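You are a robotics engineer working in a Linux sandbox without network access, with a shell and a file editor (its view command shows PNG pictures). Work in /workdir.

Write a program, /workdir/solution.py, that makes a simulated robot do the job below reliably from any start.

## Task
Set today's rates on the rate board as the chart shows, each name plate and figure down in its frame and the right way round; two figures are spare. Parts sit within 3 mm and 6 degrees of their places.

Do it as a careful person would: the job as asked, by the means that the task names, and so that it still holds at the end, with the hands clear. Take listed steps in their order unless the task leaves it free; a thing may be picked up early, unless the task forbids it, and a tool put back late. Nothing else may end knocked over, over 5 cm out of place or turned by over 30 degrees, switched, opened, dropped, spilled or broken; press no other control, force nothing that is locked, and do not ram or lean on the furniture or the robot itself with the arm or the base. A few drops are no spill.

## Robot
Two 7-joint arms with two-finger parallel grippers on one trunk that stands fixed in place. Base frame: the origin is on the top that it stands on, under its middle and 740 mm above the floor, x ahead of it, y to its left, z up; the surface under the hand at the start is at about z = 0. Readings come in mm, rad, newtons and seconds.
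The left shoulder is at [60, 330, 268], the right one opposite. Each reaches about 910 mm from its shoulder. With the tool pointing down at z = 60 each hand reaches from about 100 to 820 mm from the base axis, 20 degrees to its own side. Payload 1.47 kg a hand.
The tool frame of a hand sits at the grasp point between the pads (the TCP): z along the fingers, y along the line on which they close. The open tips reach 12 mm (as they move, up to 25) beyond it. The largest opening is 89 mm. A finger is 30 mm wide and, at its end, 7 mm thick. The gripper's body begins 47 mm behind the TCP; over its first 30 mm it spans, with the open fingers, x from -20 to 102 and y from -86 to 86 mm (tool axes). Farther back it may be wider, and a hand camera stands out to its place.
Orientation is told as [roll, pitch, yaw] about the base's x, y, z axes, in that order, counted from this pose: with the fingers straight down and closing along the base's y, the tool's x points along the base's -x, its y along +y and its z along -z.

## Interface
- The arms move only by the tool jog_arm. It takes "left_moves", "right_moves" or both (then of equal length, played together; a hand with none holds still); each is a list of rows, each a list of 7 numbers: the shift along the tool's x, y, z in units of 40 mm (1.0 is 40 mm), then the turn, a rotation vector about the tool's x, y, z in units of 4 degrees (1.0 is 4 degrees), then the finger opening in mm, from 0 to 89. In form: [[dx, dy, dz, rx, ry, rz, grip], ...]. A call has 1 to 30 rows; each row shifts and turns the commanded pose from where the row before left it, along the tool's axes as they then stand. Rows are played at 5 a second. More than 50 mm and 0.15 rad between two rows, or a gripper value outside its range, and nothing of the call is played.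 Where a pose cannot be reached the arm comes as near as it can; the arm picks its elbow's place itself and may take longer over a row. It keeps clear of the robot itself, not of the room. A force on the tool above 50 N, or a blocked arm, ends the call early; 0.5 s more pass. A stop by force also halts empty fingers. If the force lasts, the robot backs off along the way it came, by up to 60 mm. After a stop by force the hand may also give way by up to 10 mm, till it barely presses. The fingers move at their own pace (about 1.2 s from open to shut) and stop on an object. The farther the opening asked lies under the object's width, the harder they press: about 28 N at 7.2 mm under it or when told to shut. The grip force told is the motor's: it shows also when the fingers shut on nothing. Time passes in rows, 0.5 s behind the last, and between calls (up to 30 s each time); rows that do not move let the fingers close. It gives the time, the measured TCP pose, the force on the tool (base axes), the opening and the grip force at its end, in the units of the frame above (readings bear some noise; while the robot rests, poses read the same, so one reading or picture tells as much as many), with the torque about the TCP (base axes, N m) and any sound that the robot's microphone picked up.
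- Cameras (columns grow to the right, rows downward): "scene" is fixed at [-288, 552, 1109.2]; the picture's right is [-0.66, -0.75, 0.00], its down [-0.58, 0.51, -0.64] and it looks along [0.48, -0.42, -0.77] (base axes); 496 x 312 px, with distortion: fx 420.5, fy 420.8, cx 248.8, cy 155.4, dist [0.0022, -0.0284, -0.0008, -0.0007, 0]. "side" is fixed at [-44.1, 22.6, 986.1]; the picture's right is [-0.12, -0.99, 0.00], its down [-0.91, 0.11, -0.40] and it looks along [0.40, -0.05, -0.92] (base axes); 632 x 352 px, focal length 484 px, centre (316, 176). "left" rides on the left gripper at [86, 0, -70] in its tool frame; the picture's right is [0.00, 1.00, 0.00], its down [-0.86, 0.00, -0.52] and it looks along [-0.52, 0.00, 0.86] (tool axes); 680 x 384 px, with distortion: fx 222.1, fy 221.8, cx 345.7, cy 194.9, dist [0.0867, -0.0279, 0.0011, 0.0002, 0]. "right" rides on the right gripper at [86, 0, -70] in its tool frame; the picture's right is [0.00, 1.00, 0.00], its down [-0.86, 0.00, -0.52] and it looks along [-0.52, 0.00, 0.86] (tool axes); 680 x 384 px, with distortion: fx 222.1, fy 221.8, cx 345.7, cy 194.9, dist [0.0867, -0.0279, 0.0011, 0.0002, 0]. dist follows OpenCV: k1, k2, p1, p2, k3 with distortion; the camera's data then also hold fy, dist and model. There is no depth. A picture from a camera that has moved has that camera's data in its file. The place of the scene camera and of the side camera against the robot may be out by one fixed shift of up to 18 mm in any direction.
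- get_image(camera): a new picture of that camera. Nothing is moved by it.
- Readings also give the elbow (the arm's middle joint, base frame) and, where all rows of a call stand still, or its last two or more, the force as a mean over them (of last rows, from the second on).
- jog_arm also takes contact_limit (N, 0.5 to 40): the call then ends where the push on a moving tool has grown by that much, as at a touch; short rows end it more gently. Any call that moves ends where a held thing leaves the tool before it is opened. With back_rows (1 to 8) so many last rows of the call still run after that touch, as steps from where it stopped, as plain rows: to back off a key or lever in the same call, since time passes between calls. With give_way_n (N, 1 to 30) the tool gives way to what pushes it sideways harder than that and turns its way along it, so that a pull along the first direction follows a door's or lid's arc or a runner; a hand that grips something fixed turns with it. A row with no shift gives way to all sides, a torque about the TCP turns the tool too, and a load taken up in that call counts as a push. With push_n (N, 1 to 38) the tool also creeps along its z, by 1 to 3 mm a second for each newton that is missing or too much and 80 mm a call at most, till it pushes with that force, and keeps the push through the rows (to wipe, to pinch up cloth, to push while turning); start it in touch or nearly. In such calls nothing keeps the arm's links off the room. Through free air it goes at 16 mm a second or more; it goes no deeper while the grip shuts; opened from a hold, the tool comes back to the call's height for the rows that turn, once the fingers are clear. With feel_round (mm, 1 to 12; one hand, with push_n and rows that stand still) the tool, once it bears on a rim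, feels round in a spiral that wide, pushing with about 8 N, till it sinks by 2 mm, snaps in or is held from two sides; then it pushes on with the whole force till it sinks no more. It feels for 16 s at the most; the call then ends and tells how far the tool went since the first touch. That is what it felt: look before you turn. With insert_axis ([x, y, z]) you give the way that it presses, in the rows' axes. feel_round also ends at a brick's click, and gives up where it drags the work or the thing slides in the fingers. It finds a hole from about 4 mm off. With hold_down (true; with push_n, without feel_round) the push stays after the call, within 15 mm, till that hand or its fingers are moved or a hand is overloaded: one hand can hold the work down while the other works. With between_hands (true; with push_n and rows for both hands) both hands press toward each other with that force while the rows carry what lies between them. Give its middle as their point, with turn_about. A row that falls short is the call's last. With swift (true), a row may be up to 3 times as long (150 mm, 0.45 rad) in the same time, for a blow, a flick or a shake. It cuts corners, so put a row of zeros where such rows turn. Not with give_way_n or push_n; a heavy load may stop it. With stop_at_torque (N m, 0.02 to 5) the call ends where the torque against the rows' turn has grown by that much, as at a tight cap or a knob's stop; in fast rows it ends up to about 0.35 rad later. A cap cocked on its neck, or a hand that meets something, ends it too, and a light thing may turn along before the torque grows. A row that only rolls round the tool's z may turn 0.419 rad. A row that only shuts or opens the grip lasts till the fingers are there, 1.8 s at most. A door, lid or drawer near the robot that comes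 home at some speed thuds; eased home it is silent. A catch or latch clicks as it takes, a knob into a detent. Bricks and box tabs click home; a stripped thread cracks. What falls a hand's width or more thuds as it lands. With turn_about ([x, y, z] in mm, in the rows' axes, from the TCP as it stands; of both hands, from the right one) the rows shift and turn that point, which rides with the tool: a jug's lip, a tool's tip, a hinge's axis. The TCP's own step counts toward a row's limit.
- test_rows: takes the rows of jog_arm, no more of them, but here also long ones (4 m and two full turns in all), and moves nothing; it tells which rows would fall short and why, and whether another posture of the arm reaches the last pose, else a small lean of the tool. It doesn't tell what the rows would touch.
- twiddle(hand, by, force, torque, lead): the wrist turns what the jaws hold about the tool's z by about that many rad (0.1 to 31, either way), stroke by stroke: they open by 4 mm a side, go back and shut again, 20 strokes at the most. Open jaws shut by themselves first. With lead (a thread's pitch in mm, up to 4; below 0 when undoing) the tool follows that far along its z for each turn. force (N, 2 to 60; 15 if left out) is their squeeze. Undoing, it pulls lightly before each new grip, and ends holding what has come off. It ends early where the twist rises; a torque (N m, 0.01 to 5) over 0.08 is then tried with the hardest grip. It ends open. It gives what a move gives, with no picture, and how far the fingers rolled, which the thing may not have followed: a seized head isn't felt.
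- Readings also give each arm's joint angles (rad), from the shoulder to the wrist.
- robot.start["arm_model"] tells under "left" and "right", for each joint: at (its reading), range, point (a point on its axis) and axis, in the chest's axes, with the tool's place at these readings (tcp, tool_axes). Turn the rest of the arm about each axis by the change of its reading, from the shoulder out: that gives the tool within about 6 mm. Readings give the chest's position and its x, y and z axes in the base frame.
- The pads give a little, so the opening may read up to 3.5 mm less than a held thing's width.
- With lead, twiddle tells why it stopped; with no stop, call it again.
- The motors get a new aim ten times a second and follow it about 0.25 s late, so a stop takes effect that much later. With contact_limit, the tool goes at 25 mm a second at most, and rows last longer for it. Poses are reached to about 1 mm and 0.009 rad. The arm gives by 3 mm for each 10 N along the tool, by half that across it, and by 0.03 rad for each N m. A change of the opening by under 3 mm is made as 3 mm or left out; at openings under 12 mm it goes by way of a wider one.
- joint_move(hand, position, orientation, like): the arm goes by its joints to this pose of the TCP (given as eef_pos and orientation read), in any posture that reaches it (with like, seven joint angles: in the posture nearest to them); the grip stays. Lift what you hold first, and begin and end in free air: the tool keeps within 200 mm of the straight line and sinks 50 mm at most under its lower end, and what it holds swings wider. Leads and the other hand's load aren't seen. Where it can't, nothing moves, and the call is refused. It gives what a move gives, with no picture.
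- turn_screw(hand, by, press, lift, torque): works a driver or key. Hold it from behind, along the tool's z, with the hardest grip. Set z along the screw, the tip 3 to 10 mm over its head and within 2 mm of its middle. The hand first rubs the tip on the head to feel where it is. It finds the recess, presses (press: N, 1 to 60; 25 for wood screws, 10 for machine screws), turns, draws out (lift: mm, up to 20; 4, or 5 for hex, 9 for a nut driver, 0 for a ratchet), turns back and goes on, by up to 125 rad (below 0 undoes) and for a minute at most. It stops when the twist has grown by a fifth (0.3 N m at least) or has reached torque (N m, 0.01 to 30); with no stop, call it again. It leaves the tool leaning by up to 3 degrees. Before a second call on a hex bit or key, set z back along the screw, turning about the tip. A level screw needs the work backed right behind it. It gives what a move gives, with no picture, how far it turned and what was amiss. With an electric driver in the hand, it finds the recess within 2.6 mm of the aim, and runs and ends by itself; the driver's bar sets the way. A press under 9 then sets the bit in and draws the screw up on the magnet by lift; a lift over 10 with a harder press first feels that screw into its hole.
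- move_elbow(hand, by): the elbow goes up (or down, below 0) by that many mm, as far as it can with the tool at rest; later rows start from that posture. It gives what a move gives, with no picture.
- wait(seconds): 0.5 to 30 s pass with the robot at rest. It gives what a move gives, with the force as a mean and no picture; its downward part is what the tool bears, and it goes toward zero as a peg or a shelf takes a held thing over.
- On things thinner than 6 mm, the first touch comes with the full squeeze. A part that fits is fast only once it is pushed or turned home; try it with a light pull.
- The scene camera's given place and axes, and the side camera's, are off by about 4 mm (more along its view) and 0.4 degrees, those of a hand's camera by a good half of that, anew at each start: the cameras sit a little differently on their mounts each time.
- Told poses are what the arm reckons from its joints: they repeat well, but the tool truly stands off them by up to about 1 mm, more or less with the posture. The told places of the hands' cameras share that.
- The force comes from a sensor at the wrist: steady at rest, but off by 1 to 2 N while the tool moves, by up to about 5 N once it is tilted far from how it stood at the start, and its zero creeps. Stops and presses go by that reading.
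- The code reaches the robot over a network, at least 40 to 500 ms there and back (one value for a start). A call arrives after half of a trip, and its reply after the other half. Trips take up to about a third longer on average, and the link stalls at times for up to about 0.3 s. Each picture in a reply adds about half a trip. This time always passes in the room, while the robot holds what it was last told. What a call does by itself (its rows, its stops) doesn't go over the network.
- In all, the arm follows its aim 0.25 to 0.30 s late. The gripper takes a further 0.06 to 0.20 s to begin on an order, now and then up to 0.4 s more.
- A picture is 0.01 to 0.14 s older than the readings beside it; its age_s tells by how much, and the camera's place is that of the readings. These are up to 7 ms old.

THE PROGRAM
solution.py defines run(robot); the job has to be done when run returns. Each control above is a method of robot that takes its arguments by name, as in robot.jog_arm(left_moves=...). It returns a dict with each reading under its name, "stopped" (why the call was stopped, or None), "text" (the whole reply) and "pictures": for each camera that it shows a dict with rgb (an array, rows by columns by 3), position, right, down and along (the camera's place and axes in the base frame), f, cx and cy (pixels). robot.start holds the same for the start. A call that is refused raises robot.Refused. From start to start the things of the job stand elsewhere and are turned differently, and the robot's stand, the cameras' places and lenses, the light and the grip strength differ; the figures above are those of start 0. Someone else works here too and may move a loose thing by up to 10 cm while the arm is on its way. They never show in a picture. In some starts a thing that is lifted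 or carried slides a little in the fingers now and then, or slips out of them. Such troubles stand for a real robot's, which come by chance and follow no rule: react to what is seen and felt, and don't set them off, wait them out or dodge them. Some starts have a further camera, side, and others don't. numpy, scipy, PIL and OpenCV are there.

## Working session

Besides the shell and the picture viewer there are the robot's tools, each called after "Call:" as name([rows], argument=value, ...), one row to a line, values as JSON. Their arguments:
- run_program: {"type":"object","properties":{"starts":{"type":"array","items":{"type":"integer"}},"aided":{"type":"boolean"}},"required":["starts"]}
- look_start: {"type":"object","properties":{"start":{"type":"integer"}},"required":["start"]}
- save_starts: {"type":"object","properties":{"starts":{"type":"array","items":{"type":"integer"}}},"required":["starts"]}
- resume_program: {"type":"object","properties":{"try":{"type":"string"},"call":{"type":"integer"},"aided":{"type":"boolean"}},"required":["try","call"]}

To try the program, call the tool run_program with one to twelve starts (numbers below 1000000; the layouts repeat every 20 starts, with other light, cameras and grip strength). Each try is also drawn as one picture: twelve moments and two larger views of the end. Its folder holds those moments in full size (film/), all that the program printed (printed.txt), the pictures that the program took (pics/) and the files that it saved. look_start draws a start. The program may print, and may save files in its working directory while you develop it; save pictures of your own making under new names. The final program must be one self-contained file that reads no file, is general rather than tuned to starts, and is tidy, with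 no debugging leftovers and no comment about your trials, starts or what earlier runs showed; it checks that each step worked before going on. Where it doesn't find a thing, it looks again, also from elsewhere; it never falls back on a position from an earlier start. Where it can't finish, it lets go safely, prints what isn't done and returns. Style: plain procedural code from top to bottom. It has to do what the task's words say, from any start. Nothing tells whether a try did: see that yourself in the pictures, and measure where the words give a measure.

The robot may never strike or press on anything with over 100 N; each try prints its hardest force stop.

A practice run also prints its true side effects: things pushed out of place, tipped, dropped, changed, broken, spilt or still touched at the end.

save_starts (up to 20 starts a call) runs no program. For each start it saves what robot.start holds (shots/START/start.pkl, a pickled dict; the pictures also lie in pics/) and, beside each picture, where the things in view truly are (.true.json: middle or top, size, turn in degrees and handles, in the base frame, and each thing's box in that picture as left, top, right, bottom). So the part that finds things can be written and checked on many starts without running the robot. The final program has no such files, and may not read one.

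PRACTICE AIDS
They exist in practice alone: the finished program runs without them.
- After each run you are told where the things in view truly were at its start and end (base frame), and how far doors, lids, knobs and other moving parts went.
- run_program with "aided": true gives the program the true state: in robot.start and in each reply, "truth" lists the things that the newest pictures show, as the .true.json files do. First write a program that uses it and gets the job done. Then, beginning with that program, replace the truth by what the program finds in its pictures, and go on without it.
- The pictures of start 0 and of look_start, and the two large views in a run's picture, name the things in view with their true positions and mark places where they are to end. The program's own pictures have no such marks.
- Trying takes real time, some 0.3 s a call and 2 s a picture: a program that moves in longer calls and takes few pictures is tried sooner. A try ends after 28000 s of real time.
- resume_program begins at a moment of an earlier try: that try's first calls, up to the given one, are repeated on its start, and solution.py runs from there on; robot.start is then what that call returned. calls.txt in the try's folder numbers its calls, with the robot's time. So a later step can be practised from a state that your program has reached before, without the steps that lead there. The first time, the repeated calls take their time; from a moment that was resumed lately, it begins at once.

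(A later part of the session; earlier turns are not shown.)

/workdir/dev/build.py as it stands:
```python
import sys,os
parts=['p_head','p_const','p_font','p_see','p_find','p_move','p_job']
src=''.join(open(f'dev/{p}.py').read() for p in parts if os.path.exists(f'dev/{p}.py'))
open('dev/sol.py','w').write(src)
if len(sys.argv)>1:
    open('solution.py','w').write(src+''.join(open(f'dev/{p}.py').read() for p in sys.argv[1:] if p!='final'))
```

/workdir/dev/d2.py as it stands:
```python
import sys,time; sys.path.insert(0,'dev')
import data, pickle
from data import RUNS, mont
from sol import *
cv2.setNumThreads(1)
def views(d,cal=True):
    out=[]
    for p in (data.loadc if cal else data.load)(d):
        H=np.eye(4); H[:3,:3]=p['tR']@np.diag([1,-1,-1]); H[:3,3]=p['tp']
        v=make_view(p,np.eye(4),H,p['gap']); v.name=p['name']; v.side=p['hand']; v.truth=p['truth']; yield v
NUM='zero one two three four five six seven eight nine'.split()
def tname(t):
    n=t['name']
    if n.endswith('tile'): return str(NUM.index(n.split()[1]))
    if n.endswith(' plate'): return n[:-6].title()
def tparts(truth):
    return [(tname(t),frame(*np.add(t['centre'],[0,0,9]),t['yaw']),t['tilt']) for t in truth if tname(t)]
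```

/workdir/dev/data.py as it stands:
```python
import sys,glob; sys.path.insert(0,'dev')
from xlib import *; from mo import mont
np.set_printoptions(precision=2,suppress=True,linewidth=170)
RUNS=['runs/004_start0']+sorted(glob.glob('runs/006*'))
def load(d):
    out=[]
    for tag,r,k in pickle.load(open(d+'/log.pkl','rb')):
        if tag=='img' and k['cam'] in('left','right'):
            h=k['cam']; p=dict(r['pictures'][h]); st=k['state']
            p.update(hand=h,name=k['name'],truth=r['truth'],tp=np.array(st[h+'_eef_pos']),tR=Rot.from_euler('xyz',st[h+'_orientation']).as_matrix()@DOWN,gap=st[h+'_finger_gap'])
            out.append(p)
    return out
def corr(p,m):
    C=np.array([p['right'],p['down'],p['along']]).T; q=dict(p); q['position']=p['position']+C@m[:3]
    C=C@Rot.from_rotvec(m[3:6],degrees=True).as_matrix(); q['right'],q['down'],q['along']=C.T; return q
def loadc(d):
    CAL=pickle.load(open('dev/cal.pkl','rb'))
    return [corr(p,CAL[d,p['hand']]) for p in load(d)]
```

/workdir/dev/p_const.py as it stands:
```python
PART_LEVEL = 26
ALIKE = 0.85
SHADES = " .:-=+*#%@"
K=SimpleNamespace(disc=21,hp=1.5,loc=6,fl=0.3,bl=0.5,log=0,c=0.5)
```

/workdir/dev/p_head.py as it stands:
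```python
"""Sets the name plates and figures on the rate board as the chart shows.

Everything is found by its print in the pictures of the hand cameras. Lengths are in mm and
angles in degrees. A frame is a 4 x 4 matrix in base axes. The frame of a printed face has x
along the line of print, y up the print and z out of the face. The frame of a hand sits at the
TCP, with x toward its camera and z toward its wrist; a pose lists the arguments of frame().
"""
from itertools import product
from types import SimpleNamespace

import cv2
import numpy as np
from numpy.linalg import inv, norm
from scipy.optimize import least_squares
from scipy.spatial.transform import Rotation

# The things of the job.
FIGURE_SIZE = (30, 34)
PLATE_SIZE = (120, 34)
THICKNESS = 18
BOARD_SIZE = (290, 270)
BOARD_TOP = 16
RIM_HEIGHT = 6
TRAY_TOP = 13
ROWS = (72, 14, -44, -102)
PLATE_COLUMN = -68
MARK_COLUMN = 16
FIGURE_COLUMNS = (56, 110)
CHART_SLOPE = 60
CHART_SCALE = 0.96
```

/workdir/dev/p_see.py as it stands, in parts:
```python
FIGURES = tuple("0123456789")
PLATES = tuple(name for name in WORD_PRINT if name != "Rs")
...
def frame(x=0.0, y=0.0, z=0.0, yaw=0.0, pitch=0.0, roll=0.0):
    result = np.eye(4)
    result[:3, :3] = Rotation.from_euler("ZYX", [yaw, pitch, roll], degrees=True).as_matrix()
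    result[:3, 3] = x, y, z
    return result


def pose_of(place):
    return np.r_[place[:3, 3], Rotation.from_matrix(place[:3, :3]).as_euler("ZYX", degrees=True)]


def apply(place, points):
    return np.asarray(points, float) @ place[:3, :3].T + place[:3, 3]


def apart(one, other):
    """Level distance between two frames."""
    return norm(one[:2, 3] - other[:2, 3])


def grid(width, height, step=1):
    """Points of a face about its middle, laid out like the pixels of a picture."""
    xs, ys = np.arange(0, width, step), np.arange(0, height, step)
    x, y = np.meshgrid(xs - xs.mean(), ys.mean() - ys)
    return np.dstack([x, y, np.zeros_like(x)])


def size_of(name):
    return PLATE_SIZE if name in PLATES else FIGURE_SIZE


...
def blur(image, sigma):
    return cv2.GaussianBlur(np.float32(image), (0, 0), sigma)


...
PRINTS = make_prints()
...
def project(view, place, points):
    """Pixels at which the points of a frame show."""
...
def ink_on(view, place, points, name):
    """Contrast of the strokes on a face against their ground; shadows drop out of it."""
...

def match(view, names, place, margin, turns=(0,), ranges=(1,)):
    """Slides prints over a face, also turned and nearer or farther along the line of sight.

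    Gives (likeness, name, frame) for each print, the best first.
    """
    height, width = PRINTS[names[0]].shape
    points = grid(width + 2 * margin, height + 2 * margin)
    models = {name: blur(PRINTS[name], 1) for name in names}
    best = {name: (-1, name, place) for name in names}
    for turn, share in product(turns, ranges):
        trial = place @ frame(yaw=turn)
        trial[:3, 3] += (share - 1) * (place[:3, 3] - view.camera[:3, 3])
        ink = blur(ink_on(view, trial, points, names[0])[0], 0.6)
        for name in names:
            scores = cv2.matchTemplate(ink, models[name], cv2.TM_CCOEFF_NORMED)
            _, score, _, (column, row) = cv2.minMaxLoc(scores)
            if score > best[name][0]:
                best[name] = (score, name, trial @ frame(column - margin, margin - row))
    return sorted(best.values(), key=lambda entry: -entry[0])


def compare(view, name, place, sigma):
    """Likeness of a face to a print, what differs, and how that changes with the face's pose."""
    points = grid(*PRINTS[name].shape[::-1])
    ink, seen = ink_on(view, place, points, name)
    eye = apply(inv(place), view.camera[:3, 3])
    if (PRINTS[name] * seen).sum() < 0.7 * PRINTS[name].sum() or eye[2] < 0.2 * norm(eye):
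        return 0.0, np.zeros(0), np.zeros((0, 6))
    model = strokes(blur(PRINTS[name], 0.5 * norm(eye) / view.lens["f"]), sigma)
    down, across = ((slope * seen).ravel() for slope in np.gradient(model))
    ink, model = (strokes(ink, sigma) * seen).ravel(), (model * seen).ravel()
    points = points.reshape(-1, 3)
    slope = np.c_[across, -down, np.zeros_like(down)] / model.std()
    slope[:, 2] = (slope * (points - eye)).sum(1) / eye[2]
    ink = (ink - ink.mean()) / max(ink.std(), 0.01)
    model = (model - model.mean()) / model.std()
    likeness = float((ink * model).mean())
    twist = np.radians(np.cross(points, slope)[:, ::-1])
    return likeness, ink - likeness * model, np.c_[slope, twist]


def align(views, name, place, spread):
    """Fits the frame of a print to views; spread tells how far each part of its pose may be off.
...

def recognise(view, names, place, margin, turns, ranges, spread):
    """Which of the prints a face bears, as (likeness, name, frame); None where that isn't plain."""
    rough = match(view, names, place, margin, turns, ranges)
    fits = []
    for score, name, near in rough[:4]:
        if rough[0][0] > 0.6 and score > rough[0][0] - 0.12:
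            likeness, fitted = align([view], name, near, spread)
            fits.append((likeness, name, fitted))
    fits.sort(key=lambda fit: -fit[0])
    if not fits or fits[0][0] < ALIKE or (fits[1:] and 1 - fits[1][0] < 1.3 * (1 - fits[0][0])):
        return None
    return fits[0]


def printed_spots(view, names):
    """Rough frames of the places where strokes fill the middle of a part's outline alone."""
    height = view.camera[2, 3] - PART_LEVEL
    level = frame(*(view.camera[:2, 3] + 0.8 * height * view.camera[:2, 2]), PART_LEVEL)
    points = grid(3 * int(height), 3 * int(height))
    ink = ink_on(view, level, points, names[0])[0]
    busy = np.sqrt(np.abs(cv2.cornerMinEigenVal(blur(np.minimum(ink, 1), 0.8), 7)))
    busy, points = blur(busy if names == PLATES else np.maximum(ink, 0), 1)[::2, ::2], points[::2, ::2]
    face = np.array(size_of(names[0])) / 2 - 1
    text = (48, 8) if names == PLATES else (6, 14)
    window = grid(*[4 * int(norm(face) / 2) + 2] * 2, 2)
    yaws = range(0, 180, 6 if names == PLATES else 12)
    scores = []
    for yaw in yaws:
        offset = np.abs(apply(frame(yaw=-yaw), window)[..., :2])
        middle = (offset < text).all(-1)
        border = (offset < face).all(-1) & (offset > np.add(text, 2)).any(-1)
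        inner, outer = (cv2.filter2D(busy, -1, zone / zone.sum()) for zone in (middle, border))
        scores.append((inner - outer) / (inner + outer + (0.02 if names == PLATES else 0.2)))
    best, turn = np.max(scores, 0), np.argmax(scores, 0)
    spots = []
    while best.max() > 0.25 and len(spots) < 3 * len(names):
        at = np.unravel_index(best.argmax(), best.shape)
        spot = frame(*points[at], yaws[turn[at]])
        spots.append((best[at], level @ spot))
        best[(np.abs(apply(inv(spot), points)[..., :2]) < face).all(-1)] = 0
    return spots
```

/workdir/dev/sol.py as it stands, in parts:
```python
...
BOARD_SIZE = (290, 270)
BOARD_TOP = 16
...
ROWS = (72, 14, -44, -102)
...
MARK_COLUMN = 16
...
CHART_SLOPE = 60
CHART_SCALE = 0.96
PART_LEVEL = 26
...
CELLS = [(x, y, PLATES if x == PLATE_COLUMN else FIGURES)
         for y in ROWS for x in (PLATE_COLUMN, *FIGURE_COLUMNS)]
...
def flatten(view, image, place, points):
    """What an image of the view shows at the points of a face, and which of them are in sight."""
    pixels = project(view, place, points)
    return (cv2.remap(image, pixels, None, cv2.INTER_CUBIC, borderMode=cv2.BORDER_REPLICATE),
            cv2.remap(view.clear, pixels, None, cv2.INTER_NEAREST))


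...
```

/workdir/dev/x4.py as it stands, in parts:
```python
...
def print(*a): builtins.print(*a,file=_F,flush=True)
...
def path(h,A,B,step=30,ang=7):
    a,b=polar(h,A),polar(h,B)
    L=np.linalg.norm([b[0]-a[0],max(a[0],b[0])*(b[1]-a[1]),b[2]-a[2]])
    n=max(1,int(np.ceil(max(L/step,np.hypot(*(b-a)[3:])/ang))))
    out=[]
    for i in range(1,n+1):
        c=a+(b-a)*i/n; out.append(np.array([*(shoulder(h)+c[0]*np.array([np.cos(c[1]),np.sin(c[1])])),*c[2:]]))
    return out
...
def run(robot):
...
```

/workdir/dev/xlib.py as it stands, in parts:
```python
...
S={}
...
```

```bash
cd /workdir && python3 - <<'E'
s=open('dev/p_see.py').read()
a=s.index('def printed_spots')
s=s[:a]+'''def busy(ink):
    """How much the strokes bend and end about each pixel: lettering does, straight rims don't."""
    return 10 * np.sqrt(np.abs(cv2.cornerMinEigenVal(blur(np.minimum(ink, 1), 0.8), 7)))


def printed_spots(view, names):
    """Rough frames of the places where something like one of the prints lies."""
    height = view.camera[2, 3] - PART_LEVEL
    level = frame(*(view.camera[:2, 3] + 0.8 * height * view.camera[:2, 2]), PART_LEVEL)
    points = grid(*[int(height + 320)] * 2)
    ink, seen = ink_on(view, level, points, names[0])
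    feature = busy if names == PLATES else np.abs
    image, points = blur(feature(ink) * seen, 1.5)[::2, ::2], points[::2, ::2]
    model = blur(np.mean([feature(PRINTS[name]) for name in names], 0), 1.5)
    half = (np.array(model.shape[::-1]) - 1) / 2
    window = grid(*[4 * int(norm(half) / 2) + 2] * 2, 2)
    yaws = range(0, 180, 5) if names == PLATES else range(0, 360, 12)
    scores = []
    for yaw in yaws:
        pixels = np.float32(apply(frame(yaw=-yaw), window)[..., :2] * (1, -1) + half)
        inside = (np.abs(pixels - half) <= half).all(-1)
        kernel = cv2.remap(model, pixels, None, cv2.INTER_LINEAR)
        kernel = (kernel - kernel[inside].mean()) / kernel[inside].std()
        weight = inside / inside.sum()
        variance = cv2.filter2D(image ** 2, -1, weight) - cv2.filter2D(image, -1, weight) ** 2
        scores.append(cv2.filter2D(image, -1, kernel * weight) / np.sqrt(variance + 0.001))
    best, turn = np.max(scores, 0), np.argmax(scores, 0)
    spots = []
    while best.max() > 0.55 and len(spots) < 3 * len(names):
        at = np.unravel_index(best.argmax(), best.shape)
        spot = frame(*points[at], yaws[turn[at]])
        spots.append((best[at], level @ spot))
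        best[(np.abs(apply(inv(spot), points)[..., :2]) < half + 5).all(-1)] = 0
    return spots
'''
open('dev/p_see.py','w').write(s)
E
python3 dev/build.py
cat > dev/e1.py <<'E'
from d2 import *
R={};C={}
for d in [RUNS[int(i)] for i in sys.argv[1:]]:
  for v in views(d):
    if v.name not in('survey','final'): continue
    T=tparts(v.truth)
    for names in (FIGURES,PLATES):
        t0=time.time(); S=printed_spots(v,names); t1=time.time()
        C.setdefault(len(names),[]).append([t1-t0]+[sum(s>th for s,_ in S) for th in(.55,.6,.65,.7,.75)])
        for n,F,tilt in T:
            if n not in names: continue
            px=project(v,F,grid(*size_of(n),6)); eye=v.camera[:3,3]-F[:3,3]
            if cv2.remap(v.clear,px,None,0).mean()<.95 or norm(eye)>370: continue
            k=[i for i,(s,G) in enumerate(S) if apart(F,G)<20]
            sc,G=align([v],n,F,(10,10,10,20,5,5))
            if sc<.8: continue
            if not k: print('MISS',d[9:],v.name,n,round(sc,2),eye.round(),tilt); continue
            G=S[k[0]][1]; H=F.copy(); H[:3,3]+=eye*(26-F[2,3])/eye[2]; e=pose_of(inv(H)@G)
            R.setdefault(n,[]).append([S[k[0]][0],k[0],abs(e[0]),abs(e[1]),abs((e[3]+90)%180-90)])
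for n,r in sorted(R.items()): r=np.array(r); print(n,len(r),np.percentile(r[:,0],[0,10,50]).round(2),r[:,1:].max(0).round(1))
for k,c in C.items(): print(k,np.mean(c,0).round(1))
E
python3 dev/e1.py 0 2 3 5
```

```text
MISS start0 survey 1 0.99 [ 12.   4. 281.] 0
MISS start0 survey 3 0.84 [ 70. -58. 281.] 0
MISS start0 survey 1 0.98 [-58. -80. 267.] 0
MISS start0 survey 7 0.99 [131. -33. 271.] 0
MISS start0 survey 0 0.82 [ 58. -80. 267.] 0
MISS start0 final 1 0.96 [-169.   55.  189.] 0
MISS start0 final 1 0.99 [-70. -31. 189.] 0
MISS start0 final 2 0.91 [ 46. -32. 189.] 0
MISS start0 final 1 1.0 [  6.  58. 189.] 0
MISS start0 final 4 0.86 [122. 110. 186.] 12
MISS start0 final 1 0.98 [-166.   55.  185.] 0
MISS start0 final 1 1.0 [  3.  56. 185.] 0
MISS start0 final 4 0.97 [119. 108. 182.] 12
MISS start0 final 8 0.98 [104. 295. 197.] 0
MISS start10 survey 1 0.98 [ 14.   5. 282.] 0
MISS start10 survey 7 0.98 [151.  84. 282.] 0
MISS start10 survey 3 0.93 [ 72. -57. 282.] 0
MISS start10 survey 1 0.98 [-59. -81. 268.] 0
MISS start10 survey 6 0.85 [128. -80. 272.] 0
MISS start10 survey 7 0.99 [ 78.  -2. 268.] 0
MISS start10 final 1 0.97 [-167.   55.  188.] 0
MISS start10 final 1 0.99 [-71. -30. 188.] 0
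MISS start10 final 2 0.89 [ 45. -30. 188.] 0
MISS start10 final 3 0.97 [102. -30. 188.] 0
MISS start10 final 1 0.99 [-168.   58.  187.] 0
MISS start10 final 1 0.98 [-71. 143. 186.] 0
MISS start10 final 1 0.99 [  4.  57. 187.] 0
MISS start13 survey 1 0.97 [ 12.   5. 284.] 0
MISS start13 survey 1 0.94 [-58. -79. 270.] 0
MISS start13 final 1 0.97 [-169.   55.  192.] 0
MISS start13 final 1 0.99 [  3.  55. 191.] 0
MISS start13 final 1 0.89 [-168.   58.  188.] 0
MISS start13 final 1 0.99 [  3.  56. 189.] 0
MISS start4 survey 1 0.97 [ 47.   5. 280.] 0
MISS start4 survey 7 0.84 [163. -57. 280.] 0
MISS start4 survey 1 0.96 [-22. -76. 266.] 0
MISS start4 survey 2 0.93 [ -80. -138.  266.] 0
MISS start4 survey 7 0.84 [  94. -138.  266.] 0
MISS start4 survey 3 0.93 [  36. -138.  266.] 0
MISS start4 final 1 0.98 [-167.   55.  185.] 0
MISS start4 final 7 0.99 [-108.  110.  185.] 0
MISS start4 final 2 0.87 [ 44. -30. 185.] 0
MISS start4 final 3 0.94 [103. -30. 185.] 0
MISS start4 final 7 0.99 [ 61. 111. 185.] 0
MISS start4 final 1 0.95 [-165.   59.  185.] 0
MISS start4 final 7 0.96 [-106.  114.  185.] 0
MISS start4 final 1 1.0 [ -0.  57. 185.] 0
MISS start4 final 7 0.98 [ 59. 112. 185.] 0
0 8 [0.89 0.89 0.91] [5.  2.  1.4 7. ]
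1 11 [0.8  0.81 0.82] [29.   1.9  2.9  6. ]
2 66 [0.84 0.85 0.87] [23.   2.7  3.8  6. ]
3 29 [0.87 0.88 0.89] [11.   2.3 23.1 90. ]
4 30 [0.83 0.88 0.89] [26.   3.8  6.2  7. ]
5 20 [0.88 0.89 0.91] [5.  2.  2.8 6. ]
6 16 [0.88 0.89 0.91] [27.   2.7  6.4  6. ]
7 6 [0.8 0.8 0.8] [24.   4.   1.9  8. ]
8 12 [0.88 0.92 0.93] [26.   1.3  5.4  1. ]
Aloo Sev 32 [0.61 0.67 0.72] [ 5.  10.6  6.3  5. ]
Gathiya 20 [0.64 0.65 0.7 ] [5.  4.3 2.8 4. ]
Ratlami Sev 18 [0.67 0.7  0.78] [ 4.  17.2  3.8  3. ]
Roasted Gram 17 [0.78 0.78 0.83] [ 2.  12.8  4.2  3. ]
10 [ 0.7 30.  30.  30.  30.  29.7]
4 [0.5 8.2 5.3 3.7 2.9 1.7]
```

```bash
cd /workdir && python3 - <<'E'
s=open('dev/p_see.py').read()
a=s.index('def printed_spots')
s=s[:a]+'''def printed_spots(view, names):
    """Rough frames of the places where something like one of the prints lies."""
    height = view.camera[2, 3] - PART_LEVEL
    level = frame(*(view.camera[:2, 3] + 0.8 * height * view.camera[:2, 2]), PART_LEVEL)
    points = grid(*[int(height + 320)] * 2)
    ink, seen = ink_on(view, level, points, names[0])
    feature, least = (busy, 0.6) if names == PLATES else (np.abs, 0.75)
    yaws = range(0, 180, 5) if names == PLATES else range(0, 360, 10)
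    image, points = blur(feature(ink) * seen, 0.9)[::2, ::2], points[::2, ::2]
    models = [blur(feature(PRINTS[name]), 1.2) for name in names]
    half = (np.array(models[0].shape[::-1]) - 1) / 2
    window = grid(*[4 * int(norm(half) / 2) + 2] * 2, 2)
    scores = []
    for yaw in yaws:
        pixels = np.float32(apply(frame(yaw=-yaw), window)[..., :2] * (1, -1) + half)
        inside = (np.abs(pixels - half) <= half).all(-1)
        weight = np.float32(inside / inside.sum())
        turned = [cv2.remap(model, pixels, None, cv2.INTER_LINEAR) for model in models]
        kernels = [weight * (model - model[inside].mean()) / model[inside].std() for model in turned]
        variance = cv2.filter2D(image ** 2, -1, weight) - cv2.filter2D(image, -1, weight) ** 2
        scores.append(np.max([cv2.filter2D(image, -1, kernel) for kernel in kernels], 0)
                      / np.sqrt(variance + 0.001))
    best, turn = np.max(scores, 0), np.argmax(scores, 0)
    spots = []
    while best.max() > least and len(spots) < 3 * len(names):
        at = np.unravel_index(best.argmax(), best.shape)
        spot = frame(*points[at], yaws[turn[at]])
        spots.append((best[at], level @ spot))
        best[(np.abs(apply(inv(spot), points)[..., :2]) < half + 5).all(-1)] = 0
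    return spots
'''
open('dev/p_see.py','w').write(s)
E
python3 dev/build.py; sed -i 's/(.55,.6,.65,.7,.75)/(.6,.7,.75,.8,.83,.86,.9)/' dev/e1.py
python3 dev/e1.py 0 2 3 5
```

```text
MISS start0 survey 3 0.84 [ 70. -58. 281.] 0
MISS start0 survey 0 0.82 [ 58. -80. 267.] 0
MISS start0 final 8 0.98 [104. 295. 197.] 0
MISS start0 final Aloo Sev 0.96 [119. -68. 185.] 0
MISS start10 survey 3 0.93 [ 72. -57. 282.] 0
MISS start10 survey 6 0.85 [128. -80. 272.] 0
MISS start10 final Ratlami Sev 0.96 [ 116. -234.  194.] 5
MISS start13 final Aloo Sev 0.91 [120. -68. 189.] 0
MISS start4 final 2 0.87 [ 44. -30. 185.] 0
MISS start4 final Aloo Sev 0.96 [117. -66. 185.] 0
0 8 [0.89 0.89 0.94] [8.  1.1 1.8 1. ]
1 36 [0.87 0.91 0.95] [16.   1.9  4.4  2. ]
2 69 [0.8  0.91 0.94] [24.   2.7  2.8  6. ]
3 32 [0.83 0.89 0.93] [16.   2.3 23.1 90. ]
4 32 [0.9  0.91 0.95] [6.  3.2 3.3 7. ]
5 20 [0.91 0.92 0.94] [8.  2.  2.8 6. ]
6 16 [0.9  0.92 0.94] [7.  2.7 6.4 7. ]
7 15 [0.9  0.9  0.93] [9.  2.3 3.4 6. ]
8 12 [0.91 0.92 0.93] [8.  1.3 5.4 5. ]
Aloo Sev 29 [0.62 0.68 0.69] [ 6.  14.5  6.3  5. ]
Gathiya 20 [0.65 0.67 0.76] [4.  4.9 3.3 5. ]
Ratlami Sev 17 [0.61 0.67 0.78] [ 5.  11.5  3.3  3. ]
Roasted Gram 17 [0.72 0.76 0.85] [3.  3.  4.2 3. ]
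10 [ 2.6 30.  30.  30.  28.2 20.1 10.9  5. ]
4 [0.9 5.7 2.7 1.8 0.8 0.4 0.2 0. ]
```

```bash
cd /workdir && python3 - <<'E'
s=open('dev/p_see.py').read()
a=s.index('def busy')
open('dev/p_see.py','w').write(s[:a])
s=open('dev/p_head.py').read()
s=s.replace("from scipy.spatial","from scipy.signal import fftconvolve\nfrom scipy.spatial")
open('dev/p_head.py','w').write(s)
E
cat > dev/p_find.py <<'E'
# ---------------------------------------------------------------- finding the parts

def correlate(image, kernels):
    return fftconvolve(image[None], np.float32(kernels)[:, ::-1, ::-1], "valid", axes=(1, 2))


def lettering(ink):
    """How much the strokes bend and end about each pixel: words do, straight rims don't."""
    return 10 * blur(np.sqrt(np.abs(cv2.cornerMinEigenVal(blur(np.minimum(ink, 1), 0.8), 7))), 2)


def printed_spots(view, names):
    """Rough frames of the places where something like one of the prints lies."""
    height = view.camera[2, 3] - PART_LEVEL
    level = frame(*(view.camera[:2, 3] + 0.7 * height * view.camera[:2, 2]), PART_LEVEL)
    ink, seen = ink_on(view, level, grid(*[int(height + 380)] * 2), names[0])
    feature, least = (lettering, 0.55) if names == PLATES else (np.abs, 0.84)
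    yaws = range(0, 180, 5) if names == PLATES else range(0, 360, 10)
    image = blur(feature(ink) * seen, 0.9)[::2, ::2]
    models = [blur(feature(PRINTS[name]), 1.2) for name in names]
    half = (np.array(models[0].shape[::-1]) - 1) / 2
    window = grid(*[int(2 * norm(half))] * 2, 2)
    scores = []
    for yaw in yaws:
        pixels = np.float32(apply(frame(yaw=-yaw), window)[..., :2] * (1, -1) + half)
        inside = (np.abs(pixels - half) <= half).all(-1)
        weight = inside / inside.sum()
        turned = [cv2.remap(model, pixels, None, cv2.INTER_LINEAR) for model in models]
        kernels = [weight * (each - each[inside].mean()) / each[inside].std() for each in turned]
        variance = correlate(image ** 2, [weight])[0] - correlate(image, [weight])[0] ** 2
        scores.append(correlate(image, kernels).max(0) / np.sqrt(variance + 0.001))
    best, turn = np.max(scores, 0), np.argmax(scores, 0)
    points = 2 * grid(*best.shape)
    spots = []
    while best.max() > least and len(spots) < 3 * len(names):
        at = np.unravel_index(best.argmax(), best.shape)
        spot = frame(*points[at], yaws[turn[at]])
        spots.append(level @ spot)
        best[(np.abs(apply(inv(spot), points)[..., :2]) < half + 3).all(-1)] = 0
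    return spots


def parts_in(view):
    """The plates and figures that one view shows."""
    parts = []
    for names, margin, turns, ranges in ((PLATES, 14, (-3, 0, 3), np.arange(0.85, 1.1, 0.025)),
                                         (FIGURES, 4, (0,), (0.88, 0.95, 1.02))):
        turns = [*turns, *np.add(turns, 180)]
        for spot in printed_spots(view, names):
            found = recognise(view, names, spot, margin, turns, ranges, (10, 10, 10, 20, 3, 3))
            if found:
                parts.append(SimpleNamespace(likeness=found[0], name=found[1], frame=found[2]))
    return parts


E
sed -i 's/ALIKE = 0.85/ALIKE = 0.5/' dev/p_const.py
python3 dev/build.py
cat > dev/e3.py <<'E'
from d2 import *
R={};C=[];FP=[]
for d in [RUNS[int(i)] for i in sys.argv[1:]]:
  for v in views(d):
    if v.name not in('survey','final'): continue
    T=tparts(v.truth); t0=time.time(); P=parts_in(v); C.append(time.time()-t0); used=[]
    for n,F,tilt in T:
        px=project(v,F,grid(*size_of(n),6)); eye=v.camera[:3,3]-F[:3,3]
        k=[p for p in P if apart(F,p.frame)<20]; used+=map(id,k)
        if not k:
            if cv2.remap(v.clear,px,None,0).mean()<.95 or norm(eye)>370: continue
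            sc,G=align([v],n,F,(10,10,10,20,5,5))
            if sc>.85: print('MISS',d[9:],v.name,n,round(sc,2),eye.round(),tilt)
            continue
        p=k[0]; e=pose_of(inv(F)@p.frame)
        if p.name!=n or abs(e[3])>20: print('WRONG',d[9:],v.name,n,p.name,round(p.likeness,2),eye.round(),e.round()); continue
        R.setdefault(n,[]).append([p.likeness,*np.abs(e)])
    FP+=[(round(p.likeness,2),p.name[:3],*pose_of(p.frame).round().astype(int).tolist()) for p in P if id(p) not in used]
for n,r in sorted(R.items()): r=np.array(r); print(n,len(r),np.percentile(r[:,0],[0,10,50]).round(2),np.percentile(r[:,1:],90,axis=0).round(1))
print(np.mean(C),len(FP),sorted(FP)[::-1][:30])
E
python3 dev/e3.py 0 2 > dev/o1 & python3 dev/e3.py 3 5; wait; cat dev/o1
```

```text
MISS start4 final 2 0.87 [ 44. -30. 185.] 0
MISS start4 final 3 0.94 [103. -30. 185.] 0
0 4 [0.94 0.94 0.95] [1.1 4.  6.  0.7 1.  3.1]
1 18 [0.89 0.92 0.97] [1.4 2.4 3.9 1.  2.2 1.4]
2 34 [0.83 0.91 0.97] [1.3 2.8 2.8 1.  2.6 1.3]
3 14 [0.87 0.92 0.97] [1.3 2.6 1.5 0.6 2.3 1. ]
4 18 [0.83 0.89 0.96] [2.5 3.2 4.2 0.7 2.2 1.4]
5 10 [0.9  0.93 0.98] [1.4 2.3 1.8 0.5 2.2 0.9]
6 10 [0.86 0.89 0.95] [1.3 1.7 2.3 1.3 3.  1.4]
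7 11 [0.72 0.85 0.96] [2.7 4.  4.8 0.8 2.8 1.5]
8 6 [0.94 0.95 0.95] [1.1 1.8 3.  0.6 1.7 2.1]
Aloo Sev 16 [0.92 0.96 0.98] [1.4 1.9 1.3 0.9 0.6 2.7]
Gathiya 12 [0.92 0.95 0.97] [1.3 2.1 1.6 0.7 0.7 2.4]
Ratlami Sev 10 [0.85 0.85 0.92] [1.3 1.7 1.7 1.2 1.2 3.2]
Roasted Gram 15 [0.83 0.87 0.95] [1.4 1.7 2.  0.9 1.4 6.9]
5.789102653662364 170 [(0.71, '1', 375, 457, 70, 89, -3, -3), (0.7, '1', 435, -98, 76, 92, -3, 2), (0.7, '1', 275, -109, 30, -9, 2, -2), (0.7, '1', 218, -166, 30, 180, 0, -2), (0.69, '1', 268, 312, 34, -4, 1, -1), (0.67, '1', 393, -48, 74, 92, -3, 3), (0.66, '1', 450, -152, 32, -2, -3, -4), (0.66, '1', 431, 260, 41, -178, 0, -2), (0.66, '1', 283, 394, 44, -177, -2, 1), (0.66, '1', 278, 444, 36, -178, -1, 1), (0.66, '1', 236, -79, 37, 89, -3, -1), (0.65, '1', 399, -101, 28, -3, -1, -4), (0.65, '1', 323, -78, 37, -92, 3, 1), (0.65, '1', 284, -73, 27, 91, 0, 1), (0.65, '1', 273, 355, 37, 179, -2, 1), (0.65, '1', 221, 410, 33, 179, 0, -2), (0.64, '1', 419, 205, 44, -179, -1, -1), (0.64, '1', 359, -93, 58, -4, -6, -2), (0.64, '1', 344, 284, 30, -90, -1, 1), (0.64, '1', 343, -88, 53, -92, 4, 2), (0.64, '1', 294, 433, 24, -90, -4, 0), (0.64, '1', 282, 387, 59, 177, -2, 0), (0.64, '1', 259, 312, 5, -3, -4, 0), (0.64, '1', 245, -108, 10, -90, -5, -1), (0.64, '1', 225, 409, 50, -2, -1, 1), (0.64, '1', 216, -152, 29, 180, 1, -1), (0.64, '1', 216, -166, 29, 180, 0, -1), (0.64, '1', 207, -179, 19, 179, 2, -2), (0.64, '1', 189, -74, 31, -89, -2, -2), (0.64, '1', 173, -225, 35, 180, -3, 1)]
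WRONG start0 survey Ratlami Sev 1 0.62 [130.  13. 285.] [  8. -12.  38. -87.   5.   1.]
MISS start0 survey 8 0.98 [ -1.  89. 266.] 0
MISS start0 final 2 0.91 [ 46. -32. 189.] 0
MISS start0 final 8 0.98 [104. 295. 197.] 0
WRONG start10 survey Ratlami Sev 1 0.59 [133.  10. 284.] [  4. -17.  28. -86.  -1.   1.]
MISS start10 survey 8 0.98 [ -1.  91. 268.] 0
MISS start10 survey 3 0.93 [ 72. -57. 282.] 0
MISS start10 final 2 0.89 [ 45. -30. 188.] 0
MISS start10 final Ratlami Sev 0.96 [ 116. -234.  194.] 5
0 4 [0.99 0.99 0.99] [1.3 3.2 7.2 0.6 0.8 2.8]
1 18 [0.96 0.97 0.98] [1.5 1.6 4.7 0.9 3.2 2.5]
2 34 [0.97 0.98 0.99] [1.3 1.1 2.2 1.  1.6 1.2]
3 16 [0.95 0.96 0.99] [1.2 2.  1.9 0.5 1.3 1. ]
4 18 [0.81 0.93 0.98] [ 6.   2.9  6.1  0.5 11.3  1. ]
5 11 [0.98 0.98 0.99] [0.9 1.  2.6 0.5 1.5 2. ]
6 9 [0.97 0.97 0.98] [1.4 1.  1.5 0.8 1.6 1.2]
7 6 [0.96 0.96 0.99] [2.2 1.7 3.3 0.9 2.1 1.6]
8 4 [0.98 0.98 0.99] [0.9 0.9 3.6 1.  1.4 2.3]
Aloo Sev 16 [0.95 0.96 0.98] [1.6 1.2 1.3 0.4 0.9 3. ]
Gathiya 13 [0.94 0.94 0.96] [1.  1.  0.8 0.4 0.8 2.1]
Ratlami Sev 11 [0.87 0.87 0.95] [1.7 1.5 2.1 0.4 4.2 2.9]
Roasted Gram 15 [0.63 0.84 0.94] [3.2 1.8 3.5 0.7 8.2 4.5]
5.443042695522308 153 [(0.72, '1', 452, 182, 24, 88, 0, 1), (0.68, '1', 435, -148, 71, 91, 1, 1), (0.67, '1', 278, 275, 58, -3, 2, 0), (0.66, '1', 414, 231, 77, 86, 6, 2), (0.65, '1', 417, -136, 48, 87, -3, -2), (0.64, '1', 428, 186, 28, -90, 0, 1), (0.64, '1', 426, 432, 30, 90, 0, -1), (0.64, '1', 403, 51, 25, -89, -3, 2), (0.64, '1', 354, 239, 35, -89, -1, 1), (0.64, '1', 258, 313, 8, 0, -4, -1), (0.64, '1', 237, 233, 78, -88, -6, 3), (0.64, '1', 211, 245, 24, 178, 2, -4), (0.63, '1', 490, 112, 29, -1, -3, 0), (0.63, '1', 428, -176, 32, 88, -3, -1), (0.63, '1', 415, -116, 27, 89, 1, -1), (0.63, '1', 390, -114, 22, 90, 2, 0), (0.63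, '1', 372, 381, 26, 89, 1, -2), (0.63, '1', 349, 382, 27, -90, -2, 1), (0.63, '1', 329, 234, 31, 90, 1, -1), (0.63, '1', 314, 232, 29, 91, -1, -1), (0.63, '1', 302, 282, 78, -91, -4, 0), (0.63, '1', 280, 285, 30, -89, 1, 0), (0.63, '1', 278, 334, 48, 178, -3, 0), (0.63, '1', 273, 349, 47, -2, 3, 0), (0.63, '1', 265, 226, 20, 89, -4, 1), (0.63, '1', 248, 233, 78, -90, -6, 1), (0.63, '1', 246, -137, 50, 89, 1, 1), (0.63, '1', 239, -123, 27, 90, 2, 1), (0.63, '1', 230, 356, 53, -180, 6, 0), (0.63, '1', 217, 248, 34, 178, 4, -4)]
```

```bash
cd /workdir && python3 - <<'E'
import sys; sys.path.insert(0,'dev')
from d2 import *
V=[v for v in views(RUNS[0]) if v.name in('survey','final')]
import cProfile,pstats
cProfile.run('[parts_in(v) for v in V[2:8:2]]','/tmp/p')
pstats.Stats('/tmp/p').strip_dirs().sort_stats('cumtime').print_stats(22)
E
```

```text
Thu Dec 24 02:06:12 2026    /tmp/p

         2805277 function calls (2805261 primitive calls) in 23.431 seconds

   Ordered by: cumulative time
   List reduced from 215 to 22 due to restriction <22>

   ncalls  tottime  percall  cumtime  percall filename:lineno(function)
        1    0.000    0.000   23.431   23.431 {built-in method builtins.exec}
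        1    0.000    0.000   23.431   23.431 <string>:1(<module>)
        3    0.002    0.001   23.431    7.810 sol.py:443(parts_in)
       95    0.002    0.000   17.638    0.186 sol.py:387(recognise)
       95    0.127    0.001   11.035    0.116 sol.py:323(match)
    12636    7.238    0.001    7.238    0.001 {matchTemplate}
      180    0.306    0.002    6.600    0.037 sol.py:364(align)
        6    0.277    0.046    5.791    0.965 sol.py:412(printed_spots)
     3492    0.386    0.000    5.140    0.001 sol.py:344(compare)
     6108    0.167    0.000    5.045    0.001 sol.py:308(ink_on)
      648    0.012    0.000    4.464    0.007 sol.py:403(correlate)
      648    0.011    0.000    4.452    0.007 _signaltools.py:615(fftconvolve)
      648    0.154    0.000    4.278    0.007 _signaltools.py:511(_freq_domain_conv)
     1944    0.010    0.000    4.100    0.002 _backend.py:18(__ua_function__)
     1944    0.016    0.000    4.086    0.002 _basic_backend.py:52(_execute_nD)
     6108    0.023    0.000    2.500    0.000 sol.py:301(flatten)
     1296    0.002    0.000    2.192    0.002 _basic_backend.py:136(rfftn)
     1296    0.011    0.000    2.178    0.002 basic.py:157(r2cn)
     6108    2.140    0.000    2.140    0.000 {morphologyEx}
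     1296    1.921    0.001    1.921    0.001 {built-in method scipy.fft._pocketfft.pypocketfft.r2c}
      648    0.001    0.000    1.897    0.003 _basic_backend.py:147(irfftn)
      648    0.007    0.000    1.890    0.003 basic.py:186(c2rn)
```

```bash
cd /workdir && python3 - <<'E'
s=open('dev/p_see.py').read()
a=s.index('def match('); b=s.index('def compare(')
s=s[:a]+'''def match(view, names, place, margin, turns=(0,), ranges=(1,)):
    """Slides prints over a face, also turned and nearer or farther along the line of sight.

    Gives (correlation, name, frame) for each print, the best first.
    """
    height, width = PRINTS[names[0]].shape
    points = grid(width + 2 * margin[0], height + 2 * margin[1])
    shifts = grid(2 * margin[0] + 1, 2 * margin[1] + 1).reshape(-1, 3)
    models = np.transpose([blur(PRINTS[name], 1.2).ravel() for name in names])
    models = (models - models.mean(0)) / models.std(0) / len(models)
    best = {name: (-1, name, place) for name in names}
    for turn, share in product(turns, ranges):
        trial = place @ frame(yaw=turn)
        trial[:3, 3] += (share - 1) * (place[:3, 3] - view.camera[:3, 3])
        ink = blur(ink_on(view, trial, points, names[0])[0], 0.9)
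        windows = sliding_window_view(ink, (height, width)).reshape(len(shifts), -1)
        variance = np.einsum("ij,ij->i", windows, windows) / len(models) - windows.mean(1) ** 2
        for name, scores in zip(names, (windows @ models).T / np.sqrt(variance + 1e-4)):
            if scores.max() > best[name][0]:
                best[name] = (scores.max(), name, trial @ frame(*shifts[scores.argmax()]))
    return sorted(best.values(), key=lambda entry: -entry[0])


'''+s[b:]
a=s.index('def recognise(')
s=s[:a]+'''def recognise(view, guesses, spread):
    """Which of the guesses from match() is right, with its frame; None where that isn't plain."""
    rough = [(compare(view, name, place, 1.5)[0], name, place) for _, name, place in guesses]
    least = max(0.68, max(entry[0] for entry in rough) - 0.1)
    fits = [(*align([view], name, place, spread), name)
            for likeness, name, place in rough if likeness > least]
    fits.sort(key=lambda fit: -fit[0])
    if not fits or fits[0][0] < ALIKE or (fits[1:] and 1 - fits[1][0] < 1.4 * (1 - fits[0][0])):
        return None
    return SimpleNamespace(likeness=fits[0][0], frame=fits[0][1], name=fits[0][2])


'''
open('dev/p_see.py','w').write(s)
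s=open('dev/p_head.py').read()
s=s.replace("from numpy.linalg","from numpy.lib.stride_tricks import sliding_window_view\nfrom numpy.linalg")
open('dev/p_head.py','w').write(s)
s=open('dev/p_find.py').read()
a=s.index('def parts_in(')
s=s[:a]+'''def part_at(view, names, place, margin):
    """The plate or figure that a view shows about a place, either way round, or None."""
    turns, step = ((-2, 2), 0.03) if names == PLATES else ((0,), 0.07)
    ranges = np.arange(0.88, 1.07, step)
    guesses = [guess for way in (0, 180)
               for guess in match(view, names, place @ frame(yaw=way), margin, turns, ranges)[:3]]
    return recognise(view, guesses, (10, 10, 10, 20, 4, 4))


def parts_in(view):
    """All plates and figures that a view shows."""
    parts = [part_at(view, names, spot, margin)
             for names, margin in ((PLATES, (14, 6)), (FIGURES, (4, 6)))
             for spot in printed_spots(view, names)]
    return [part for part in parts if part and part.frame[2, 3] < 70 and part.frame[2, 2] > 0.7]


'''
open('dev/p_find.py','w').write(s)
E
sed -i 's/ALIKE = 0.5/ALIKE = 0.8/' dev/p_const.py
python3 dev/build.py; export OMP_NUM_THREADS=1 OPENBLAS_NUM_THREADS=1; python3 dev/e3.py 0 1 2 > dev/o1 & python3 dev/e3.py 3 4 5 6; wait; cat dev/o1
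```

```text
MISS start13 survey 6 0.93 [128.  67. 284.] 0
MISS start4 final 2 0.87 [ 44. -30. 185.] 0
MISS start4 final 3 0.94 [103. -30. 185.] 0
MISS start7 survey 0 0.91 [ 55. -62. 267.] 0
0 9 [0.93 0.94 0.97] [2.2 3.7 4.9 2.1 1.4 3.2]
1 34 [0.88 0.94 0.98] [1.9 4.2 5.  1.7 3.2 5.7]
2 64 [0.83 0.92 0.98] [1.7 2.8 3.1 1.7 2.2 2.4]
3 31 [0.87 0.92 0.97] [3.6 2.4 2.9 1.3 2.3 1.3]
4 34 [0.82 0.92 0.98] [3.3 3.2 4.7 1.4 2.4 3.9]
5 24 [0.9  0.94 0.98] [2.8 2.6 3.2 1.3 2.3 2.4]
6 18 [0.89 0.92 0.96] [2.8 4.2 2.6 1.2 3.7 1.8]
7 26 [0.83 0.87 0.98] [2.4 3.5 3.6 1.3 3.1 2.3]
8 12 [0.94 0.95 0.97] [1.3 2.1 3.8 1.6 1.9 2.9]
Aloo Sev 32 [0.91 0.95 0.98] [1.6 1.9 1.3 1.3 0.7 2.8]
Gathiya 21 [0.9  0.94 0.97] [1.9 2.2 1.6 1.3 0.9 2.2]
Ratlami Sev 24 [0.84 0.86 0.95] [1.9 2.5 1.1 1.4 0.7 4.3]
Roasted Gram 31 [0.81 0.85 0.94] [2.  2.8 2.4 1.3 1.5 7.4]
2.9298804153998694 0 []
MISS start0 final 2 0.91 [ 46. -32. 189.] 0
MISS start0 final Aloo Sev 0.96 [119. -68. 185.] 0
MISS start0 final 8 0.98 [104. 295. 197.] 0
MISS start1 final 3 0.9 [102. -30. 182.] 0
MISS start10 survey 3 0.93 [ 72. -57. 282.] 0
MISS start10 final 2 0.89 [ 45. -30. 188.] 0
MISS start10 final Ratlami Sev 0.96 [ 116. -234.  194.] 5
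0 6 [0.98 0.98 0.99] [3.  3.1 6.3 0.5 0.9 2.8]
1 27 [0.95 0.97 0.98] [1.8 3.1 5.1 1.8 4.3 8.6]
2 51 [0.93 0.97 0.99] [1.9 2.  2.5 1.4 1.7 1.6]
3 23 [0.9  0.95 0.99] [3.3 2.  2.3 0.9 2.8 1.3]
4 26 [0.84 0.92 0.98] [ 3.9  2.3  3.8  1.1 11.6  1.2]
5 17 [0.97 0.98 0.99] [2.3 1.2 3.1 1.2 2.4 2.6]
6 12 [0.93 0.94 0.98] [1.3 3.8 1.6 1.1 1.9 1.5]
7 14 [0.85 0.94 0.98] [2.6 2.8 3.6 1.3 3.4 2.5]
8 9 [0.98 0.98 0.98] [2.3 1.3 4.  0.9 2.5 1.8]
Aloo Sev 23 [0.91 0.95 0.97] [4.  1.6 1.8 1.8 0.9 3.7]
Gathiya 16 [0.94 0.94 0.97] [2.9 1.  1.4 1.4 1.2 2.5]
Ratlami Sev 16 [0.87 0.87 0.95] [2.6 2.  1.8 1.6 2.8 3.3]
Roasted Gram 21 [0.83 0.86 0.94] [2.8 2.1 3.5 1.  8.2 5.6]
3.030721492237515 0 []
```

```bash
cd /workdir && cat >> dev/p_find.py <<'E'
# ---------------------------------------------------------------- the board and the chart

def green_panel(view, planes):
    """The frame, in one of the planes, at which a green face of the board's size fits best."""
    red, green, blue = np.moveaxis(blur(view.rgb, 1), -1, 0)
    share = np.clip(8 * (green - red) / (green + red + 10) - 2, -1, 1)
    greenness = np.where(green > 0.8 * blue, share, -1)
    outside = (np.abs(grid(*np.add(BOARD_SIZE, 48), 4)[..., :2]) - np.divide(BOARD_SIZE, 2)).max(-1)
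    outline = np.float32(np.where(outside < -24, 0.2, np.clip(-outside / 2, -1, 1)))
    best = (0.4, None)
    for plane in planes:
        image, seen = flatten(view, greenness, plane, grid(900, 900, 4))
        scores = cv2.matchTemplate(image * seen, outline / np.abs(outline).sum(), cv2.TM_CCORR)
        if scores.max() > best[0]:
            shifts = 4 * grid(*scores.shape[::-1]).reshape(-1, 3)
            best = (scores.max(), plane @ frame(*shifts[scores.argmax()]))
    return best[1]


def marks_in(view, board, margin):
    """The board's "Rs" marks that a view shows, as (place on the board, place in the room)."""
    marks = []
    for row in ROWS:
        near = match(view, ["Rs"], board @ frame(MARK_COLUMN, row), (margin, margin))[0][2]
        likeness, place = align([view], "Rs", near, (9, 9, 0.001, 9, 0.001, 0.001))
        if likeness > ALIKE:
            marks.append(((MARK_COLUMN, row, 0), place[:3, 3]))
    return np.array(marks).reshape(-1, 2, 3)


def board_from(marks):
    """The level frame of the board that has these marks."""
    own, seen = marks[:, 0], marks[:, 1]
    up = (own[:, 1] - own[:, 1].mean()) @ seen
    return frame(*seen.mean(0), np.degrees(np.arctan2(-up[0], up[1]))) @ frame(*-own.mean(0))


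def board_in(view):
    """The board's frame from a view that shows most of it, or None."""
    rough = green_panel(view, [frame(350, 0, BOARD_TOP, yaw) for yaw in range(-132, -47, 3)])
    marks = [] if rough is None else marks_in(view, rough, 20)
    return board_from(marks) if len(marks) > 1 else None


def fit_mount(sightings, board):
    """How a camera sits off its told place, from (view, marks) taken all round the board."""
    def errors(values):
        mount, place = frame(*values[:6]), board @ frame(*values[6:8], 0, values[8])
        arm_errors = values[9:].reshape(-1, 3)
        result = [values[:3] / 3, values[3:6] / 0.25, arm_errors.ravel() / 0.3]
        for (view, marks), arm_error in zip(sightings, arm_errors):
            seen = apply(inv(view.camera), marks[:, 1])
            due = apply(inv(view.camera @ mount), apply(place, marks[:, 0]) + arm_error)
            offset = seen[:, :2] / seen[:, 2:] - due[:, :2] / due[:, 2:]
            result.append(offset.ravel() * view.lens["f"] / 0.15)
        return np.concatenate(result)

    values = least_squares(errors, np.zeros(9 + 3 * len(sightings))).x
    values = least_squares(errors, values, loss="soft_l1", f_scale=2).x
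    return frame(*values[:6]), board @ frame(*values[6:8], 0, values[8]), errors(values)


def chart_in(view):
    """The chart's frame and the names in its cells (None where unread), or (None, None)."""
    planes = [frame(x, 0, 120, yaw, 0, CHART_SLOPE)
              for x in range(470, 800, 10) for yaw in range(-120, -59, 5)]
    chart = green_panel(view, planes)
    if chart is None:
        return None, None
    names = []
    for x, y, kind in CELLS:
        prints = PLATES if kind == PLATES else ["chart " + name for name in FIGURES]
        guesses = match(view, prints, chart @ frame(x, y), (10, 10), (0,), (0.9, 0.93, 0.96, 1))
        cell = recognise(view, guesses, (20, 20, 20, 5, 3, 3))
        names.append(cell and cell.name.removeprefix("chart "))
    chart[:3, 3] += (CHART_SCALE - 1) * (chart[:3, 3] - view.camera[:3, 3])
    return chart, names


E
python3 dev/build.py; cat > dev/e4.py <<'E'
from d2 import *
import sol,itertools
CAL=pickle.load(open('dev/cal.pkl','rb')); M={}
r1=lambda a,n=1:np.round(a,n).tolist()
for d in RUNS:
    V=list(itertools.islice(views(d,False),17))
    for v in V[:3]:
        t=time.time(); c,n=chart_in(v); print(d[9:],v.name,c is not None and r1(pose_of(c),0),n and ''.join((x or '?')[:3] for x in n),round(time.time()-t,1))
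    B=board_in(V[2]); print('  board',r1(pose_of(B)),[board_in(v) is not None for v in V if v.name=='cal'])
    for h in('left','right'):
        S=[(v,marks_in(v,B,20)) for v in V if v.name=='cal' and v.side==h]
        m,b,e=fit_mount(S,B); M[d,h]=m,b; x=CAL[d,h]
        print('  ',[len(s[1]) for s in S],r1(pose_of(m),2),r1(x[[0,1,2,5,4,3]],2),r1(pose_of(b)[[0,1,3]]-x[6:9]*[1,1,0],2),r1(e[6:18].std()*.3,2),r1(e[18:].std()*.15,2))
pickle.dump(M,open('dev/cal2.pkl','wb'))
E
python3 dev/e4.py
```

```text
start0 chart False None 1.5
start0 chart2 False None 1.3
start0 board False None 1.4Traceback (most recent call last):
  File "/workdir/dev/e4.py", line 9, in <module>
    B=board_in(V[2]); print('  board',r1(pose_of(B)),[board_in(v) is not None for v in V if v.name=='cal'])
                                         ~~~~~~~^^^
  File "/workdir/dev/sol.py", line 203, in pose_of
    return np.r_[place[:3, 3], Rotation.from_matrix(place[:3, :3]).as_euler("ZYX", degrees=True)]
                 ~~~~~^^^^^^^
TypeError: 'NoneType' object is not subscriptable
```

```bash
cd /workdir && python3 - <<'E'
import sys; sys.path.insert(0,'dev')
from d2 import *
import itertools
V=list(itertools.islice(views(RUNS[0],False),3)); view=V[2]
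red, green, blue = np.moveaxis(blur(view.rgb, 1), -1, 0)
share = np.clip(8 * (green - red) / (green + red + 10) - 2, -1, 1)
greenness = np.where(green > 0.8 * blue, share, -1)
image, seen = flatten(view, greenness, frame(350,0,16,-90), grid(900, 900, 4))
print(image.dtype,image.max(),seen.max(), grid(900,900,4)[0,0])
for d in RUNS:
    view=list(itertools.islice(views(d,False),3))[2]; B=[t for t in view.truth if t['name']=='rate board'][0]['centre']
    for P in (frame(B[0]+14,B[1]+68,16),frame(B[0]-102,B[1]+68,16),frame(B[0]+165,B[1],0),frame(B[0]+197,B[1],0,-90,0,60)@frame(0,70)):
        print(flatten(view,view.rgb,P,grid(10,10))[0].mean((0,1)).round(),end='')
    print()
E
```

```text
float32 1.0185754 1 [-448.  448.    0.]
[24. 59. 48.][51. 78. 71.][80. 67. 49.][38. 61. 54.]
[28. 61. 49.][60. 89. 77.][76. 61. 43.][36. 57. 48.]
[14. 37. 30.][34. 54. 48.][52. 42. 29.][22. 37. 32.]
[32. 73. 63.][ 66. 102.  97.][83. 71. 55.][43. 69. 64.]
[23. 53. 43.][48. 72. 64.][80. 65. 46.][36. 56. 49.]
[19. 48. 42.][60. 83. 81.][75. 64. 50.][27. 44. 41.]
[14. 35. 29.][34. 52. 48.][49. 38. 26.][20. 33. 30.]
```

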